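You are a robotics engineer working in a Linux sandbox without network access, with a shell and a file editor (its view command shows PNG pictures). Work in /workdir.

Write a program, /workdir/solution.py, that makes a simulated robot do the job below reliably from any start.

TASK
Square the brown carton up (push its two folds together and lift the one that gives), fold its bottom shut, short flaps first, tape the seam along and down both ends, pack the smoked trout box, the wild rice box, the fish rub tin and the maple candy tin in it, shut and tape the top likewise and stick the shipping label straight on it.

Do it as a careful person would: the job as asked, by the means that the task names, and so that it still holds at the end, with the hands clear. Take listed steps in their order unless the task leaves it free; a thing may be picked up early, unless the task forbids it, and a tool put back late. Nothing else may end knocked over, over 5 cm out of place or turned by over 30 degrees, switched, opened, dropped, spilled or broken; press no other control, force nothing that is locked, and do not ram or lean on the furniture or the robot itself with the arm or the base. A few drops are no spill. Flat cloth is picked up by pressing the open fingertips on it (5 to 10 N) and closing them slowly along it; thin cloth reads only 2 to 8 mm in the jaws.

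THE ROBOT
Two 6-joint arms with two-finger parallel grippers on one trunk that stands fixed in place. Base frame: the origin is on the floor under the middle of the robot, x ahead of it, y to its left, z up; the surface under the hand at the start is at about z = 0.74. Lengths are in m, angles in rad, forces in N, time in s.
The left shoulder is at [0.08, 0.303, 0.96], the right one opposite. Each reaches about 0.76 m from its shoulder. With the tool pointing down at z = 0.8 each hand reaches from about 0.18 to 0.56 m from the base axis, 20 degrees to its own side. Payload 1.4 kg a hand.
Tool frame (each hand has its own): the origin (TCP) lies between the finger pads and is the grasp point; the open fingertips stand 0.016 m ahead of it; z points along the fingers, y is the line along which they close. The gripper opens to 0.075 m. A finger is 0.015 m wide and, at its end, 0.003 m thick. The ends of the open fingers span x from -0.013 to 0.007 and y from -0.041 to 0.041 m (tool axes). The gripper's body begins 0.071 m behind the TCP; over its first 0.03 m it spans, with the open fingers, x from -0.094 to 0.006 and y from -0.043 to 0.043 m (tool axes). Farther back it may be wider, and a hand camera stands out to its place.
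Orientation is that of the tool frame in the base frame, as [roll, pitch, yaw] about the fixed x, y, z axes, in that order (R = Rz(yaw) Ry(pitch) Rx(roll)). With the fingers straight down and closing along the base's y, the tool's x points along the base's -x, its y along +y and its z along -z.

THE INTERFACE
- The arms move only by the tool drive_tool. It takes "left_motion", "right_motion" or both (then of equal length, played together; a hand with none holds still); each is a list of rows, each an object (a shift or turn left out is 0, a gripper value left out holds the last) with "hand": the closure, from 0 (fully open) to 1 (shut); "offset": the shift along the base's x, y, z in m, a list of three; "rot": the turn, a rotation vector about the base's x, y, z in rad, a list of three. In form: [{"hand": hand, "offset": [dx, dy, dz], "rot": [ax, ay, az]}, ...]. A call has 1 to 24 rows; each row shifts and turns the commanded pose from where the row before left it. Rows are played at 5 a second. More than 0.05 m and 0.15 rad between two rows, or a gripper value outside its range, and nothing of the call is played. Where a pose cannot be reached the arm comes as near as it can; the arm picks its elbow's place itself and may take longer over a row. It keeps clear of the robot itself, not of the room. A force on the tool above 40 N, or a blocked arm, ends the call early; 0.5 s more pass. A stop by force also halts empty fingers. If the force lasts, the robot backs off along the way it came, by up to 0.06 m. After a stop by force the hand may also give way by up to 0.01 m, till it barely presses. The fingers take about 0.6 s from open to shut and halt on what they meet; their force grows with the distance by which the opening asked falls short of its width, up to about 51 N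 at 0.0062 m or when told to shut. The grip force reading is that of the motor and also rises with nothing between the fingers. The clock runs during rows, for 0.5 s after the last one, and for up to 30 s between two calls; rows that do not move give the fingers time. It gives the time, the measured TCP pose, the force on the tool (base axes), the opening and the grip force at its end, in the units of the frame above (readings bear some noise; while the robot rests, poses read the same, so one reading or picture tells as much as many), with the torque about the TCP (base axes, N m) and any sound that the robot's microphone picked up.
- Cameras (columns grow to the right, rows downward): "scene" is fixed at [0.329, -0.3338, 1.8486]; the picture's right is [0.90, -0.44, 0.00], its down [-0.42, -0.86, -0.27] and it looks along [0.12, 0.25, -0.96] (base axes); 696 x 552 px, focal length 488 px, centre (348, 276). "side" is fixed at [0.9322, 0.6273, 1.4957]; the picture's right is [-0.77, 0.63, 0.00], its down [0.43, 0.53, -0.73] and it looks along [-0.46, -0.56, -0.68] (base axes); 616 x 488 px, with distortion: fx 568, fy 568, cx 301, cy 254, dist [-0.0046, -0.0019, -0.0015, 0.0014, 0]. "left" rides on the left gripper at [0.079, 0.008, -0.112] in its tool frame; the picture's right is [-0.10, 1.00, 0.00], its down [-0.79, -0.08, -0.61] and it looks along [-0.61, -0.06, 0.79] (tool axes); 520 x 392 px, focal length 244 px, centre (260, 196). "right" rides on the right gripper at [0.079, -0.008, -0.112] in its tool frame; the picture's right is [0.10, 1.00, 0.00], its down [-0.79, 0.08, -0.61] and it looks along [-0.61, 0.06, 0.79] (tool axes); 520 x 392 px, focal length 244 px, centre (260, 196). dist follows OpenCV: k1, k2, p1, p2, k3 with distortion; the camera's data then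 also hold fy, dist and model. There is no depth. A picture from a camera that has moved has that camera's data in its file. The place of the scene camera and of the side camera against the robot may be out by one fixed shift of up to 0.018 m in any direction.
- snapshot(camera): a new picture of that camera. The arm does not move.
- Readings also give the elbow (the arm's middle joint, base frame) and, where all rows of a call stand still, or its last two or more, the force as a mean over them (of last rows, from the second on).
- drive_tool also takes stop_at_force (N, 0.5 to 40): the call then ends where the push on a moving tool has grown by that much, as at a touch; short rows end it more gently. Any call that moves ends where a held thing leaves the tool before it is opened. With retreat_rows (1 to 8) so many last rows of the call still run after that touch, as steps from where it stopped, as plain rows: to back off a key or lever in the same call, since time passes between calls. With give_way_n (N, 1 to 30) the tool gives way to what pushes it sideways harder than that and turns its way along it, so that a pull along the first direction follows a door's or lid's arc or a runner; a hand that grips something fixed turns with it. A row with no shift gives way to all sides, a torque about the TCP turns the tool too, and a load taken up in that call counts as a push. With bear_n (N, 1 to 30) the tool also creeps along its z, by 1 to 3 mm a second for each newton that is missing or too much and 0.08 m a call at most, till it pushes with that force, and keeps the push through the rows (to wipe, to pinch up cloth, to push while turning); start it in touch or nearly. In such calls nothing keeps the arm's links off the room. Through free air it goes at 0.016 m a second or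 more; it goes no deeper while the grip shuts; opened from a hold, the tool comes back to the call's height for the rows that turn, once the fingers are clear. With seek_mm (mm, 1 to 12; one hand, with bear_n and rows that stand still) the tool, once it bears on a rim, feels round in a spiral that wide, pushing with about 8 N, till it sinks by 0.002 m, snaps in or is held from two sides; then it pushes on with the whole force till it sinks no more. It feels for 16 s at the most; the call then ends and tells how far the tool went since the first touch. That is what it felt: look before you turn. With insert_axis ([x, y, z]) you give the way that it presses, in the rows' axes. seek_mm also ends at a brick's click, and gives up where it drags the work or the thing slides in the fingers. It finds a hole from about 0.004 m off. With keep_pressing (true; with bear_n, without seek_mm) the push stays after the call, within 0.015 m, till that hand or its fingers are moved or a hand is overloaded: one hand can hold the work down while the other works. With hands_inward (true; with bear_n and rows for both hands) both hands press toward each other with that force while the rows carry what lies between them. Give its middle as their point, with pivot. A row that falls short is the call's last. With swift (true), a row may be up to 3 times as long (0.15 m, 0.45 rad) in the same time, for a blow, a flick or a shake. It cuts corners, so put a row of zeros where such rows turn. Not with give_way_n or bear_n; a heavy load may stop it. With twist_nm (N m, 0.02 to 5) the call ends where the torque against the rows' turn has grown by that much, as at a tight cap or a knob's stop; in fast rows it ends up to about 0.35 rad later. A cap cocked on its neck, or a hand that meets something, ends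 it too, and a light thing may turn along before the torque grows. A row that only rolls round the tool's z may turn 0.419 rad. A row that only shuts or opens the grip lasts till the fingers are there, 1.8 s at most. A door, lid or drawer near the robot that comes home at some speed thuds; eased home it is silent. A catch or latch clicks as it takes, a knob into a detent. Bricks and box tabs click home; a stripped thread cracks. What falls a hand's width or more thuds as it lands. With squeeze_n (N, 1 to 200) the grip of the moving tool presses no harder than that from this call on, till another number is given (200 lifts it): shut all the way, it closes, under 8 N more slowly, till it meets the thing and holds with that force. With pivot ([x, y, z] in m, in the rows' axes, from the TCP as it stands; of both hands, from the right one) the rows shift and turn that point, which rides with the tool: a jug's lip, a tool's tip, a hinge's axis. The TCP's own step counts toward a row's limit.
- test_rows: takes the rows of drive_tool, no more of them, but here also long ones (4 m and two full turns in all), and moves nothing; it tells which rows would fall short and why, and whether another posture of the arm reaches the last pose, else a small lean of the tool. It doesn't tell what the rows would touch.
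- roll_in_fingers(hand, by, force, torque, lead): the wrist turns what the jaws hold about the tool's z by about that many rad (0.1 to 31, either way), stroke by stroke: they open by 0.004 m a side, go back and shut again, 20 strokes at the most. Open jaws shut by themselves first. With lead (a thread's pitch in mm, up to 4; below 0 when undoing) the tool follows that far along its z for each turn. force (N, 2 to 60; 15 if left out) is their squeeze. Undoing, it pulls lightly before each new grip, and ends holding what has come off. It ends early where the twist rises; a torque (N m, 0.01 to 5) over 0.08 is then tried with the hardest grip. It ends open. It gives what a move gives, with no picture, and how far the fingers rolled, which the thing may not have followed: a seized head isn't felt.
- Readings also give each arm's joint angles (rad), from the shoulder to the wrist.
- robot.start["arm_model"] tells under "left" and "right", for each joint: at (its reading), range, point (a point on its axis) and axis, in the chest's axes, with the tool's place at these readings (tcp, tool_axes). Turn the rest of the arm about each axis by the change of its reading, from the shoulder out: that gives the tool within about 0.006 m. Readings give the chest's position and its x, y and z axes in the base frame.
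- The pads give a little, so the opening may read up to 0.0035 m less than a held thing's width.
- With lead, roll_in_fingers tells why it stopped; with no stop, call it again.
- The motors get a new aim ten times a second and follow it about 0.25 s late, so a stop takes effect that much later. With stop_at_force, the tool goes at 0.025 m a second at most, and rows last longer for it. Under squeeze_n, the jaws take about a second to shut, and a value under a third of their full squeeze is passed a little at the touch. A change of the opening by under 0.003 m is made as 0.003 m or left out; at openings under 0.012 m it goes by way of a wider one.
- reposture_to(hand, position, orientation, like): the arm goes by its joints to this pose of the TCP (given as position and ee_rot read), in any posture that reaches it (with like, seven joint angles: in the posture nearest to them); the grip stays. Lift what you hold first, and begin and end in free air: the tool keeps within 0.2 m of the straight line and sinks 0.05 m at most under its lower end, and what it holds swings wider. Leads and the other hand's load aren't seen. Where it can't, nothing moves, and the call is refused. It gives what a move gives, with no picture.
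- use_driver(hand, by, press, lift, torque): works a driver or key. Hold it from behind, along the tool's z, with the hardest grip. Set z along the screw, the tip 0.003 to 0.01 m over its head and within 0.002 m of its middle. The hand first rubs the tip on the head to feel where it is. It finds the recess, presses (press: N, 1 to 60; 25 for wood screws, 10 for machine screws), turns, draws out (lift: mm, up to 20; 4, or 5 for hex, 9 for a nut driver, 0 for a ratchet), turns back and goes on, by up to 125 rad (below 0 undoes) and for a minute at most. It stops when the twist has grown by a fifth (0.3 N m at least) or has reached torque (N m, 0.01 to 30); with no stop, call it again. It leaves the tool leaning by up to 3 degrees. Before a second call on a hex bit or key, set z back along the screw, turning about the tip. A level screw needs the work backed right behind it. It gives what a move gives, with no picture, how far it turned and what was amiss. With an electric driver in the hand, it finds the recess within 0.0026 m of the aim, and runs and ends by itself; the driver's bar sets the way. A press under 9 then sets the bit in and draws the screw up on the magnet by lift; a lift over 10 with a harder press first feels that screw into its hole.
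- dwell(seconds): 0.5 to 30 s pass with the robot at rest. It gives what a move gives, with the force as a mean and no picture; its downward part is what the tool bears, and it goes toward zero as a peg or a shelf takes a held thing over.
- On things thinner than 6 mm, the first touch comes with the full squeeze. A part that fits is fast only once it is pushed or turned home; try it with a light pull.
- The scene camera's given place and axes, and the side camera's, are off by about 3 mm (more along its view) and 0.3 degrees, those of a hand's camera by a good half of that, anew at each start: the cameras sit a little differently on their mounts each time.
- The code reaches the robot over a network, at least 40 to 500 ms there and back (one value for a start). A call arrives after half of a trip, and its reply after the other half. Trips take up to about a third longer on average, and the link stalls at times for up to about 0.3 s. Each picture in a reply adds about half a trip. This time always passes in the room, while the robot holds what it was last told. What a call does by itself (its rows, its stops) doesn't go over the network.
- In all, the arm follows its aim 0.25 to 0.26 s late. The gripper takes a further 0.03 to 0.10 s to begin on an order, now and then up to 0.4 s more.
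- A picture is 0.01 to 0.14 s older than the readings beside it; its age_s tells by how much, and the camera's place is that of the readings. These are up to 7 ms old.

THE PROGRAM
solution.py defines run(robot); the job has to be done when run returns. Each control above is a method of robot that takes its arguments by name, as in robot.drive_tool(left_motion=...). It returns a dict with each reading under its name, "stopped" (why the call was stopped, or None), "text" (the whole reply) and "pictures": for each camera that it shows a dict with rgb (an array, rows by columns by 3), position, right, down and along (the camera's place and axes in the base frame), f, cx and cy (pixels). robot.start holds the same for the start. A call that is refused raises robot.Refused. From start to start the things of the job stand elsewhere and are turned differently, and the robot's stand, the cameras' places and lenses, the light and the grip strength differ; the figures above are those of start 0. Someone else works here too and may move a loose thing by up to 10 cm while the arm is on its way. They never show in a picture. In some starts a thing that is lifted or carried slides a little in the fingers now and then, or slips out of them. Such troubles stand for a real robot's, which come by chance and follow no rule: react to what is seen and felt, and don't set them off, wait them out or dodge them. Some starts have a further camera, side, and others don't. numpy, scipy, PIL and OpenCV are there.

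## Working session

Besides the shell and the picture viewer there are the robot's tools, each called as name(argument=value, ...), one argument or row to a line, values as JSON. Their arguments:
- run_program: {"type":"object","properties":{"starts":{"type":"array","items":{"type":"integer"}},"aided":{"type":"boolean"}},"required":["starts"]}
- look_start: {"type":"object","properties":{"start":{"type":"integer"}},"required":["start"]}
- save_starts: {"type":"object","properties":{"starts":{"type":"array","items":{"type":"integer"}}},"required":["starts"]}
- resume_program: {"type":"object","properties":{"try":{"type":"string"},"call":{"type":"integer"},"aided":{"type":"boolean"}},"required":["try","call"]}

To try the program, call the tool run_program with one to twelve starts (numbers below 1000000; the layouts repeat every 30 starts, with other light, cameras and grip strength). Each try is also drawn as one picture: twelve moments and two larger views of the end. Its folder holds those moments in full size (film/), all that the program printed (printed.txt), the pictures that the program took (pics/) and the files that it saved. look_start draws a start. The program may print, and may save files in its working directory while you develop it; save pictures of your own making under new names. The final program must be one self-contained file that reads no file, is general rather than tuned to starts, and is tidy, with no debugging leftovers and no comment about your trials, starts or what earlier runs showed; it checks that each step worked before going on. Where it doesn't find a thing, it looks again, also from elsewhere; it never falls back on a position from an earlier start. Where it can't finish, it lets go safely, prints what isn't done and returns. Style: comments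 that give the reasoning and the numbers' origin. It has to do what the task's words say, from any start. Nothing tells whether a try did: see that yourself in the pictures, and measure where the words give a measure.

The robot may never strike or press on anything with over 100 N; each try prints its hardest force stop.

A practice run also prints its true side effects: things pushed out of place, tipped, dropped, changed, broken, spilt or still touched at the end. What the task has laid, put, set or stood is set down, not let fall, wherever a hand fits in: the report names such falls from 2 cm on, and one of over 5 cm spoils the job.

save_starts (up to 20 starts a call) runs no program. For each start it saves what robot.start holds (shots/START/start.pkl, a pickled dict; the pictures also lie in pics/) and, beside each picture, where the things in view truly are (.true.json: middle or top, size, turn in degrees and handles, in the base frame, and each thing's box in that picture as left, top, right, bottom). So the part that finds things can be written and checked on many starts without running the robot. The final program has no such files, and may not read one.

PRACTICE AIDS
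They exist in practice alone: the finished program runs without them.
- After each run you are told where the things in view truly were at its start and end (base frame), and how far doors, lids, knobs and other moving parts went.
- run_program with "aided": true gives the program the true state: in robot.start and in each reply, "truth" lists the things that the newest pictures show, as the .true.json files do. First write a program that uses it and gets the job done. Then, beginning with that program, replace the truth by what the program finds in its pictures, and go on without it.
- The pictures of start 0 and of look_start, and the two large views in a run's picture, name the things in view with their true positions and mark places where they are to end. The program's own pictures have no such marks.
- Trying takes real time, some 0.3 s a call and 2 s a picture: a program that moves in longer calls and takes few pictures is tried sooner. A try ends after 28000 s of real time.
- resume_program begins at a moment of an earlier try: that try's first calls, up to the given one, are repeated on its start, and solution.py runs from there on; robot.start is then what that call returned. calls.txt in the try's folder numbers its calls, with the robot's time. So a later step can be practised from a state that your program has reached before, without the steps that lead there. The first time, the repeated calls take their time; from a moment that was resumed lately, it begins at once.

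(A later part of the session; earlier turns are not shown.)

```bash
        p = box.at(-HALF_W - 0.004 - outside + 0.035 / 2, 0.068 + back, up)
        return Way(tip_at(p, R, 0.002), R, closure(0.035), -Z * press)

    rig.move(left=left.push(*SHORT_FOLD[0]))
    rig.move(left=[left.push(*row) for row in (*SHORT_FOLD, (130, 8, 0.056, 4.5))], step=0.012, hold=15)
    rig.move(left=back_off(left, 0.07) + [hold(0.1, 0.012, back=0.06)], step=0.025)
    rig.settle("left")
    rig.move(left=[hold(0.045, 0.012), hold(0.02, 0.008), hold(-0.006, 0.004, 4), hold(-0.006, 0, 4)], step=0.012)
    rig.move(right=[right.astride(*row) for row in ((-0.04, 0.045, 0.008), (-0.035, 0.07, 0.014), (0.1, 0.07, 0.014))], step=0.02)


def fold_long_flaps(rig, box):
    """Push each down while the other hand keeps the carton from sliding; then hold the seam shut.

    Their creases take about 0.5 N m. Each push aims a little towards the other hand's hold, so
    that the pair of forces does not turn the carton.
    """
    far, near = Flap(box, "far", "right", 50), Flap(box, "near", "left", 45, 0.04)
    rig.move(right=far.push(-12, -30, 0.058, up=0.05), step=0.04)
    rig.settle("right")
    rig.move(right=far.push(-8, -30, 0.058))
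    for angle, lean, force in ((8, -28, 4), (15, -26, 7), (35, -20, 8), (60, -9, 8), (90, 0, 10)):
        way = far.push(angle, lean, 0.065, force, opening=0.05)
        push = way.push - box.along * 0.3 * (way.push @ box.across)
        rig.move(left=Way(push=-4 * Z - 0.8 * at_height(push, 0)), right=way._replace(push=push), step=0.012)
    rig.move(right=Way(), hold=10)
    rig.move(right=[far.push(70, 0, 0.065, 4, opening=0.05), far.push(50, 0, 0.065, opening=0.05),
                    far.push(50, -5, 0.06, up=0.025, opening=0.05)], step=0.015)

    hook_R = turn(box.along, -22) @ down(box.heading + 90, 45)

    def hook(across, up, push=ZERO):
        return Way(tip_at(box.at(across, -0.02, up), hook_R), hook_R, 1, push)

    rig.move(right=[hook(0.07, 0.06), hook(0.115, 0.01), hook(0.115, -0.015), hook(0.1, -0.015)], step=0.02)
    rig.move(left=near.push(-6, 5, 0.062, opening=0.06), step=0.015)
    for angle, lean, force in ((8, 8, 4), (15, 10, 7), (25, 14, 9), (40, 22, 10), (55, 25, 10), (70, 25, 10), (88, 25, 10)):
        way = near.push(angle, lean, 0.062, force, opening=0.06)
        level_part = way.push @ box.across
        aside, counter = -box.along * 0.3 * level_part, 0.85 * level_part + 0.5
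        rig.move(left=way._replace(push=way.push + aside),
                 right=hook(0.1, -0.015, -counter * (box.across + 0.7 * Z) - 0.3 * aside), step=0.012)
    rig.move(left=Way(), hold=10)

    # Both flaps now rest at 54 degrees, 0.03 m apart: a fingertip goes on each.
    R = down(box.heading - 90, 40)

    def press(up, force=0.0):
        return Way(tip_at(box.at(0, 0.065, up), R, 0.002), R, closure(0.055), -Z * force)

    rig.move(left=[near.push(70, 25, 0.062, 4, opening=0.06), near.push(50, 20, 0.062, opening=0.06),
                   near.push(50, 20, 0.062, up=0.03, opening=0.06), press(0.075)],
             right=[hook(0.1, -0.015), hook(0.1, -0.015), hook(0.115, 0), hook(0.09, 0.06)], step=0.015)
    rig.travel(right=Way(vec(0.4, -0.33, 1.02), down(0, 15)))
    rig.settle("left")
    rig.move(left=[press(0.04), press(0.025, 8), press(0.012, 14), press(CARD, 18)], step=0.01, hold=3)
    if rig.left.lag()[2] > 0.012:
        raise Failed("the long flaps did not lie flat")


def fold_shut(rig, bench, rim):
    carry_by_flaps(rig, bench, rim, SHUT_AT)
    box = Box(bench.carton, rim)
    fold_short_flaps(rig, box)
    fold_long_flaps(rig, box)


E
cat > parts/80_tape.py <<'E'
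# ---------------------------------------------------------------- taping

ROLLER_RADIUS = 0.012
END_WALL = HALF_L + CARD + ROLLER_RADIUS  # the roller's axis, when it is on an end wall
LEFT_WAITS = Way(vec(0.44, 0.42, 1.1), down(-10, 45), 1, ZERO)  # over the goods, clear of the gun


def see_shut(rig, guess, top):
    place, _, match = fit_carton(rig.look(), lambda: shut(top), guess)
    if match < 0.3:
        raise Failed("the shut carton is not to be seen")
    return place


def gun_at(box, along, up, slope, forward_push=0.0, up_push=0.0):
    """The roller's axis over the seam; the handle leads it, rising from the level by slope."""
    to_roller = -turn(box.across, slope) @ box.along
    gun = frame(-box.across, to_roller)
    return Way(box.at(0, along, up) + gun @ (vec(TAPING_GRIP, 0, 0.002) - ROLLER), gun @ down(180), None,
               box.along * forward_push + Z * up_push)


def fingertip(box, across, along, up, press=0.0):
    """The left hand's shut fingers on the top, leaning well away from the right hand."""
    R = down(-10, 28, -22)
    return Way(tip_at(box.at(across, along, up), R), R, 1, -Z * press)


def fingertip_way_in(box):
    return [LEFT_WAITS, Way(box.at(0, 0.22, 0.21), down(-10, 45, -10)), Way(box.at(0, 0.04, 0.15), down(-10, 42, -18))]


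def lay_tape(rig, box):
    """Up the right end, along the seam and down the left end. Tape sticks under 4 N and more."""
    def roll(*pose):
        rig.move(right=gun_at(box, *pose), step=0.012, swivel=0.07)

    # The left hand's press on the seam keeps the carton from sliding under the first pushes.
    roll(-END_WALL - 0.022, -0.062, 93)
    rig.settle("right")
    roll(-END_WALL, -0.062, 93)
    for up in (-0.062, -0.035, -0.012):
        roll(-END_WALL, up, 93, 7.5, 1)
    # Pressed, the roller would not climb the edge; lifted over it, it draws the tape tight there.
    roll(-END_WALL, 0, 86, 1, 1)
    roll(-0.118, 0.02, 80)
    roll(-0.095, 0.018, 75)
    for along in (-0.095, -0.07, -0.04):
        roll(along, ROLLER_RADIUS, 75, 0.5, -9)
    # That much tape holds the flaps. The handle sinks as it goes: upright, the blade would cut.
    p = rig.left.p
    rig.move(left=[Way(push=ZERO), Way(p + box.along * 0.02 + Z * 0.015), Way(p + box.along * 0.14 + Z * 0.05), LEFT_WAITS])
    roll(0.028, ROLLER_RADIUS, 58, 0.5, -8)
    roll(0.092, ROLLER_RADIUS, 35, 0.5, -6.5)
    roll(0.112, 0.016, 25, 0.5)
    roll(END_WALL + 0.012, 0.011, 3)
    roll(END_WALL + 0.012, -0.03, 3)
    rig.move(left=fingertip_way_in(box) + [fingertip(box, 0, 0.01, 0.03)], step=0.035)
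    rig.settle("left")
    rig.move(left=[fingertip(box, 0, 0.01, 0), fingertip(box, 0, 0.01, 0, 12)], step=0.012)
    roll(END_WALL, -0.03, 3)
    roll(END_WALL, -0.03, 3, -6.5)
    roll(END_WALL, -0.064, 3, -6.5, -1)
    roll(END_WALL + 0.003, -0.064, 3)
    rig.move(left=[fingertip(box, 0, 0.01, 0)] + fingertip_way_in(box)[::-1], step=0.035)
    # Drawn straight off the wall, the tape runs over the blade and parts within 0.1 m.
    rig.heard = ""
    for along, slope in ((0.008, 30), (0.023, 55), (0.063, 55), (0.113, 55)):
        roll(END_WALL + along, -0.062, slope)
    if "snap" not in rig.heard:
        raise Failed("the tape was not cut")


def tape_seam(rig, bench, rim):
    """With the left hand on the seam."""
    rig.park("right")
    bench.carton = see_shut(rig, bench.carton, rim + CARD)
    box, level_box = Box(bench.carton, rim + CARD), Box(bench.carton, 0.9)
    beside = gun_at(level_box, -0.33, 0, 60)
    take_gun(rig, bench, True)
    rig.right.contact = down(180).T @ (ROLLER - X * TAPING_GRIP)
    rig.move(right=[beside, gun_at(level_box, -0.18, -0.04, 93)], swivel=0.1)
    lay_tape(rig, box)
    rig.move(right=[gun_at(level_box, 0.2, 0, 60), gun_at(level_box, 0.1, 0.045, 70), gun_at(level_box, 0, 0.05, 75),
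                    gun_at(level_box, -0.22, 0.04, 75), beside], step=0.035, swivel=0.1)
    set_down(rig, "right", *gun_hold(bench.stand, True), 0.055, over=0.16)
    bench.gun = bench.stand


def shut_bottom(rig, bench):
    fold_shut(rig, bench, RIM_UPSIDE_DOWN)


def tape_bottom(rig, bench):
    tape_seam(rig, bench, RIM_UPSIDE_DOWN)


def shut_top(rig, bench):
    fold_shut(rig, bench, RIM_UPRIGHT)


def tape_top(rig, bench):
    tape_seam(rig, bench, RIM_UPRIGHT)


E
cat > parts/85_pack.py <<'E'
# ---------------------------------------------------------------- turning over and packing

def turn_over(rig, bench):
    """Clamp the end walls between the hands, lift, and roll the left wrist by half a turn.

    The left hand's two fingertips drive the carton; the right's shut tips are its other bearing.
    """
    def clamp(place, height, roll, push=0.0, gap=0.0):
        box = Box(place, height)
        axis = turn(box.across, 3) @ box.along
        left_R = turn(axis, roll) @ frame(-axis, -Z)
        right_R = level(place.heading + 82, 22, 80)
        half = HALF_L + CARD + gap
        return {"left": Way(tip_at(box.origin + axis * half, left_R), left_R, closure(0.045), -axis * push),
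                "right": Way(tip_at(box.origin - axis * half, right_R, 0.002), right_R, 1, axis * push)}

    # The lower fingertip is just on the wall. Lifted to `high`, the flaps swing clear of the table.
    held, high = RIM_UPSIDE_DOWN - WALL + 0.034, 0.905
    for _ in range(3):
        rig.park(*SIDE)
        start = see_shut(rig, bench.carton, RIM_UPSIDE_DOWN + CARD)
        above = clamp(start, held + 0.1, -90, gap=0.04)
        rig.travel(**{hand: arm.swing(arm.raised(*above[hand][:3])) for hand, arm in rig.arms.items()})
        rig.move(**clamp(start, held, -90, gap=0.025))
        rig.settle(*SIDE)
        if still_there(rig.look(), shut(RIM_UPSIDE_DOWN), start):
            break
        rig.move(**{hand: arm.rise(0.98) for hand, arm in rig.arms.items()})
    else:
        raise Failed("the carton does not stay put")
    rig.move(**together(clamp(start, held, -90), clamp(start, held, -90, 8)), step=0.01)
    rig.move(**clamp(start, high, -90, 8), step=0.015)
    for f in (0.25, 0.5, 0.75, 1):
        place = Place(start.p + (TURNED_AT.p - start.p) * f, start.heading + (TURNED_AT.heading - start.heading) * f)
        rig.move(**clamp(place, high, -90 + 180 * f, 8), swivel=0.1)
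    low = TABLE + RIM_UPSIDE_DOWN + CARD - held
    rig.move(**clamp(TURNED_AT, low + 0.015, 90, 8), step=0.015)
    rig.move(**clamp(TURNED_AT, low - 0.008, 90, 8), step=0.008)
    rig.move(**together(clamp(TURNED_AT, low - 0.004, 90), clamp(TURNED_AT, low, 90, gap=0.03)), step=0.012)
    rig.move(**{hand: arm.rise(1.0) for hand, arm in rig.arms.items()})
    bench.carton = TURNED_AT


# Across, along, the TCP's height, the tool's yaw against the carton, and its roll. The right short
# flap will be folded deep inside, so that end stays empty. The boxes lie across the middle, rice on
# trout, and the tins stand at the left end, where the hand leans away from the long walls.
PLACES_INSIDE = {TROUT: (-0.042, 0, 0.804, 0, 0), RICE: (-0.04, 0, 0.816, 0, 0),
                 FISH_RUB: (-0.035, 0.066, 0.802, -90, -10), MAPLE: (0.035, 0.066, 0.802, -90, 10)}


def put_inside(rig, box, good):
    arm = rig.left
    across, along, height, yaw, roll = PLACES_INSIDE[good]
    p, R = at_height(box.at(across, along), height), down(box.heading + yaw, 0, roll)
    # Carried level, as it was taken, so that its far end clears the flaps.
    over = arm.raised(at_height(p, 0.98), down(box.heading + yaw, PACKING_HOLDS[good][0], roll))
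    rig.move(left=[arm.rise(0.98), over], step=0.04, swivel=0.14)
    rig.settle("left")
    if not has_good(rig, good):
        let_go(rig, "left", 0.075)
        return False
    rig.move(left=[arm.raised(at_height(p, 0.92), R), arm.raised(at_height(p, 0.87), R)], step=0.02)
    rig.settle("left")
    rig.move(left=[Way(p + Z * 0.02, R), Way(p, R)], step=0.012)
    let_go(rig, "left", good.width + 0.013)
    rig.move(left=[arm.raised(at_height(p, 0.88), R), over])
    return True


def pack(rig, bench):
    carry_by_flaps(rig, bench, RIM_UPRIGHT, PACK_AT)
    rig.move(left=Way(grip=0.5), right=Way(grip=0.5))
    rig.move(**{hand: arm.rise(1.0) for hand, arm in rig.arms.items()})
    rig.park(*SIDE)
    for good in GOODS:
        for _ in range(4):
            set_goods_aside(rig, bench, GRID[..., 1] - GOODS_FROM_Y + 0.05)
            bench.carton = see_open(rig, bench.carton, RIM_UPRIGHT)
            hold = best_hold(bench, good, bench.goods[good], True)
            if take_good(rig, bench, good, hold) and put_inside(rig, Box(bench.carton, RIM_UPRIGHT), good):
                del bench.goods[good]
                break
        else:
            raise Failed(f"the {good.name} could not be packed")


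E
cat > parts/88_label.py <<'E'
# ---------------------------------------------------------------- the label

def label_tool(p, heading, dip):
    """Fingertips at p, one over the other, pointing along the heading; the camera is to their left."""
    R = frame(turn(ahead(heading + 90), dip) @ ahead(heading), ahead(heading + 90))
    return Way(tip_at(p, R), R)


def take_label(rig):
    """Pinch the end that stands 24 mm out of the feeder, as flatly as the arm can, and draw it off."""
    arm = rig.right
    for _ in range(3):
        rig.park("right")
        label = find(rig, "shipping label", spot_label, "right")
        along = ahead(label.heading)
        end = at_height(label.p, LABEL_HEIGHT) - along * 0.038
        dip = max(range(40, 71, 5), key=lambda dip: min(0.1, margin("right", *label_tool(end, label.heading, dip)[:2])))
        p, R = label_tool(end, label.heading, dip)[:2]
        ready = p - R[:, 2] * 0.06
        rig.travel(right=arm.swing(arm.raised(ready + Z * 0.08, R, closure(0.04))) + [arm.raised(ready, R)])
        rig.settle("right")
        seen = spot_label(rig.look("right"))
        if not seen or norm(seen.p - label.p) < 0.012:
            rig.move(right=Way(p, R), step=0.012)
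            rig.settle("right")
            # Its glue side sticks to the lower finger, so the hand rises as that finger comes in.
            rig.move(right=[Way(p + Z * up, R, grip) for up, grip in ((0.004, 0.7), (0.008, 0.85), (0.012, 1))], hold=3)
            rig.move(right=[arm.raised(p - along * back + Z * up, R) for back, up in ((0.02, 0.025), (0.03, 0.06), (0.03, 0.14))], step=0.012)
            return
        rig.move(right=arm.rise(0.98))
    raise Failed("the shipping label could not be taken")


def stick_label(rig, bench):
    """On the near flap, along the seam, as the leaflet shows it."""
    top = RIM_UPRIGHT + CARD
    rig.park(*SIDE)
    bench.carton = see_shut(rig, bench.carton, top)
    box, across = Box(bench.carton, top), -0.03

    def held(along, up, dip=25):
        return label_tool(box.at(across, along, up), box.heading + 90, dip)

    take_label(rig)
    rig.travel(right=rig.right.swing(held(-0.1, 0.13, 35)) + [held(-0.04, 0.09)])
    rig.settle("right")
    # Its free end lands first. The lower finger's rib keeps the held end 15 mm up.
    rig.move(right=[held(-0.035, 0.06), held(-0.04, 0.045), held(-0.045, 0.03), held(-0.048, 0.015)], step=0.008)
    rig.move(left=rig.left.swing(LEFT_WAITS) + fingertip_way_in(box) + [fingertip(box, across, 0.025, 0.03)], step=0.035)
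    rig.settle("left")
    rig.move(left=[fingertip(box, across, 0.025, 0), fingertip(box, across, 0.025, 0, 8)], step=0.012)
    rig.move(right=Way(grip=closure(0.011)))
    rig.move(right=[held(-0.06, 0.014), held(-0.09, 0.016), held(-0.12, 0.03)], step=0.008)
    rig.travel(right=rig.right.rise(0.98))
    rig.park("right")
    for along in (0.0, -0.025, -0.048, 0.048):
        rig.move(left=[Way(push=ZERO), Way(rig.left.p + Z * 0.015), fingertip(box, across, along, 0.015),
                       fingertip(box, across, along, 0), fingertip(box, across, along, 0, 6)], step=0.015, hold=2)
    rig.move(left=[Way(push=ZERO)] + fingertip_way_in(box)[::-1], step=0.035)


def put_gun_back(rig, bench):
    """The carton now stands near where the gun lay, so it is first pushed to the left."""
    top = RIM_UPRIGHT + CARD
    rig.park(*SIDE)
    box = Box(see_shut(rig, bench.carton, top), TABLE + 0.05)
    R = down(box.heading + 90, 30)
    way = max(solid[:, 1].max() for solid in put(GUN_PLAN, bench.gun_home)) + 0.05 + HALF_L - box.origin[1]

    def pusher(along, up=0.0):
        return Way(tip_at(box.at(0, -HALF_L - 0.012 + along, up), R), R, 0)

    if way > 0:
        rig.travel(right=rig.right.swing(pusher(-0.03, 0.16)) + [pusher(-0.03)])
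        rig.move(right=pusher(way + 0.02), step=0.012)
        rig.move(right=[pusher(way - 0.02), rig.right.raised(*pusher(way - 0.04, 0.16)[:2])])
    move_gun(rig, bench, bench.gun_home)


E
cat > parts/90_run.py <<'E'
# ---------------------------------------------------------------- the job

STEPS = (("lay the tape gun ready", lay_gun_ready), ("make room", clear_table),
         ("square the carton up", square_up), ("stand it bottom up", stand_up),
         ("fold its bottom shut", shut_bottom), ("tape its bottom", tape_bottom),
         ("turn it upright", turn_over), ("pack the goods", pack),
         ("fold its top shut", shut_top), ("tape its top", tape_top),
         ("stick the label on", stick_label), ("put the tape gun back", put_gun_back))


def withdraw(rig):
    """Set down what a hand still carries where it was taken, and bring both hands clear."""
    for hand, arm in rig.arms.items():
        try:
            if arm.origin:
                rig.move(**{hand: arm.rise(1.05)})
                set_down(rig, hand, *arm.origin, 0.075)
            else:
                let_go(rig, hand, max(arm.opening, 0.03))
                rig.move(**{hand: arm.rise(1.05)})
            rig.park(hand)
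        except Failed as trouble:
            print(f"The {hand} hand could not be brought clear: {trouble}.")


def run(robot):
    rig, done = Rig(robot), 0
    try:
        bench = survey(rig)
        for _, step in STEPS:
            step(rig, bench)
            done += 1
        rig.park(*SIDE)
        print("The carton is packed, taped and labelled.")
    except Failed as trouble:
        print(f"Stopped because {trouble}. Not done: {'; '.join(name for name, _ in STEPS[done:])}.")
        withdraw(rig)
E
sed -i 's/        self.load, self.contact = (ZERO, 0.0), FINGERTIPS$/        self.load, self.contact = (ZERO, 0.0), FINGERTIPS\n        self.origin = None  # the pose at which it took what it carries/' parts/20_motion.py; ./mk; wc sol.py
cat > dry.py <<'E'
# kinematic dry run of sol.py on the true layouts: ideal robot, scripted vision. Reports IK margins, arm gaps, low swings.
import sys,inspect,collections,pickle
import sol, tp, cap
from sol import *
from scipy.spatial.transform import Rotation as Rot
worst=collections.defaultdict(lambda:[9,9,None,None]); calls=[0]; T=[0]
def where():
    f=sys._getframe(2); o=[]
    while f and len(o)<2:
        if f.f_code.co_filename.endswith('sol.py') and f.f_code.co_name not in('move','play','travel','park','roll','<dictcomp>'): o.append('%s:%d'%(f.f_code.co_name,f.f_lineno))
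        f=f.f_back
    return '<'.join(o)
def one(s):
    st=pickle.load(open('shots/%d/start.pkl'%s,'rb'))
    class Rb: start=st
    rig=Rig(Rb); b,L=tp.bench(s); low=[9]
    aim=Arm.aim
    def aim2(self,p,R,push):
        w=worst[where()]; m=margin(self.hand,p,R)
        if m<w[0]: w[0]=m; q=inverse(self.hand,p,R)[0]; w[2]=(s,self.hand[0],int(np.argmin(np.minimum(q-LOWEST,HIGHEST-q)))+1)
        out=aim(self,p,R,push); self.read_q=self.q-self.sag(self.q); self.read_pose=(p,R)
        g=cap.gap(*[cap.pts(cap.links(h,a.p,a.R)[1]) for h,a in rig.arms.items()])[0]
        if g<w[1]: w[1]=g; w[3]=s
        return out
    Arm.aim=aim2
    def play(rows): T[0]+=len(rows)*.2+.8*(1+len(rows)//24); rig.heard='snap'
    rig.play=play; rig.look=lambda *a:1; rig.settle=lambda *a:None
    sol.still_there=lambda *a:True; sol.has_gun=sol.has_good=sol.has_card=lambda *a:True
    sol.spot_gun=lambda v:b.gun; sol.spot_good=lambda v,g:b.goods[g]; sol.spot_flat=lambda v:b.flat; sol.spot_label=lambda v:L
    sol.see_lying=lambda r,g:(g,80); sol.see_open=sol.see_shut=lambda r,g,z:g
    def sf(rig,a,e,h): slide(rig,a,e,h); b.flat=e
    sol.slide_flat=sf
    def mg(rig,b,goal): set_down(rig,'right',*gun_hold(goal,False,take_gun(rig,b,False,goal)),.05); b.gun=goal
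    sol.move_gun=mg
    try:
        rig.park(*SIDE)
        for n,f in STEPS[:STOP]: f(rig,b)
        rig.park(*SIDE)
    except Failed as e: print(s,e)
    Arm.aim=aim
slide=sol.slide_flat; STOP=int(sys.argv[1])
for s in (map(int,sys.argv[2:]) if sys.argv[2:] else range(30)): T[0]=0; one(s)
print('last: %.0f s'%T[0])
for k,w in worst.items():
    if w[0]<.02 or w[1]<.112: print(k,'ik %.2f'%w[0],w[2],'gap %.3f'%w[1],w[3])
E
time ./py dry.py 12 0 8 21
```

```text
 1839 10878 85803 sol.py
last: 886 s
stand_up:1351 ik -0.08 (8, 'r', 6) gap 0.369 0
fold_short_flaps:1471<fold_shut:1529 ik -0.25 (0, 'l', 3) gap 0.137 21
fold_short_flaps:1474<fold_shut:1529 ik -0.00 (0, 'r', 4) gap 0.188 8
turn_over:1661 ik 0.02 (0, 'l', 4) gap 0.345 8
turn_over:1668 ik 0.02 (0, 'l', 4) gap 0.295 8
stick_label:1768 ik -0.07 (0, 'r', 4) gap 0.618 21
stick_label:1776 ik 0.02 (0, 'r', 4) gap 0.128 21
real	0m33.619s
user	0m32.591s
sys	0m0.162s
```

```bash
cd /workdir && ls && cat mk py && wc -l parts/*.py
```

```text
__pycache__
ba.py
ba2.py
ba3.py
ba4.py
ba5.py
calfit.py
cam.py
cap.py
cl.py
core.py
crop.py
dry.py
fl.py
gn.py
l
l.txt
lab1.py
lab2.py
last
lib.py
ll
mk
mont.py
old
parts
pics
pk.py
py
r.txt
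runs
shots
sol.py
solution.py
st.py
start0
tp.py
truth0.pkl
tv.py
v
vis.py
vs.py
#!/bin/bash
cd /workdir; cat parts/*.py > sol.py; python3 -m pyflakes sol.py 2>/dev/null; python3 -c "import sol"
#!/bin/bash
PYTHONPATH=/workdir:$PYTHONPATH python3 "$@"
   15 parts/00_head.py
  147 parts/10_geometry.py
  239 parts/20_motion.py
  156 parts/30_calibration.py
  220 parts/40_vision.py
   75 parts/45_carton_vision.py
  215 parts/50_room.py
  176 parts/60_clear.py
  118 parts/70_erect.py
  171 parts/75_flaps.py
  105 parts/80_tape.py
   86 parts/85_pack.py
   79 parts/88_label.py
   37 parts/90_run.py
 1839 total
```

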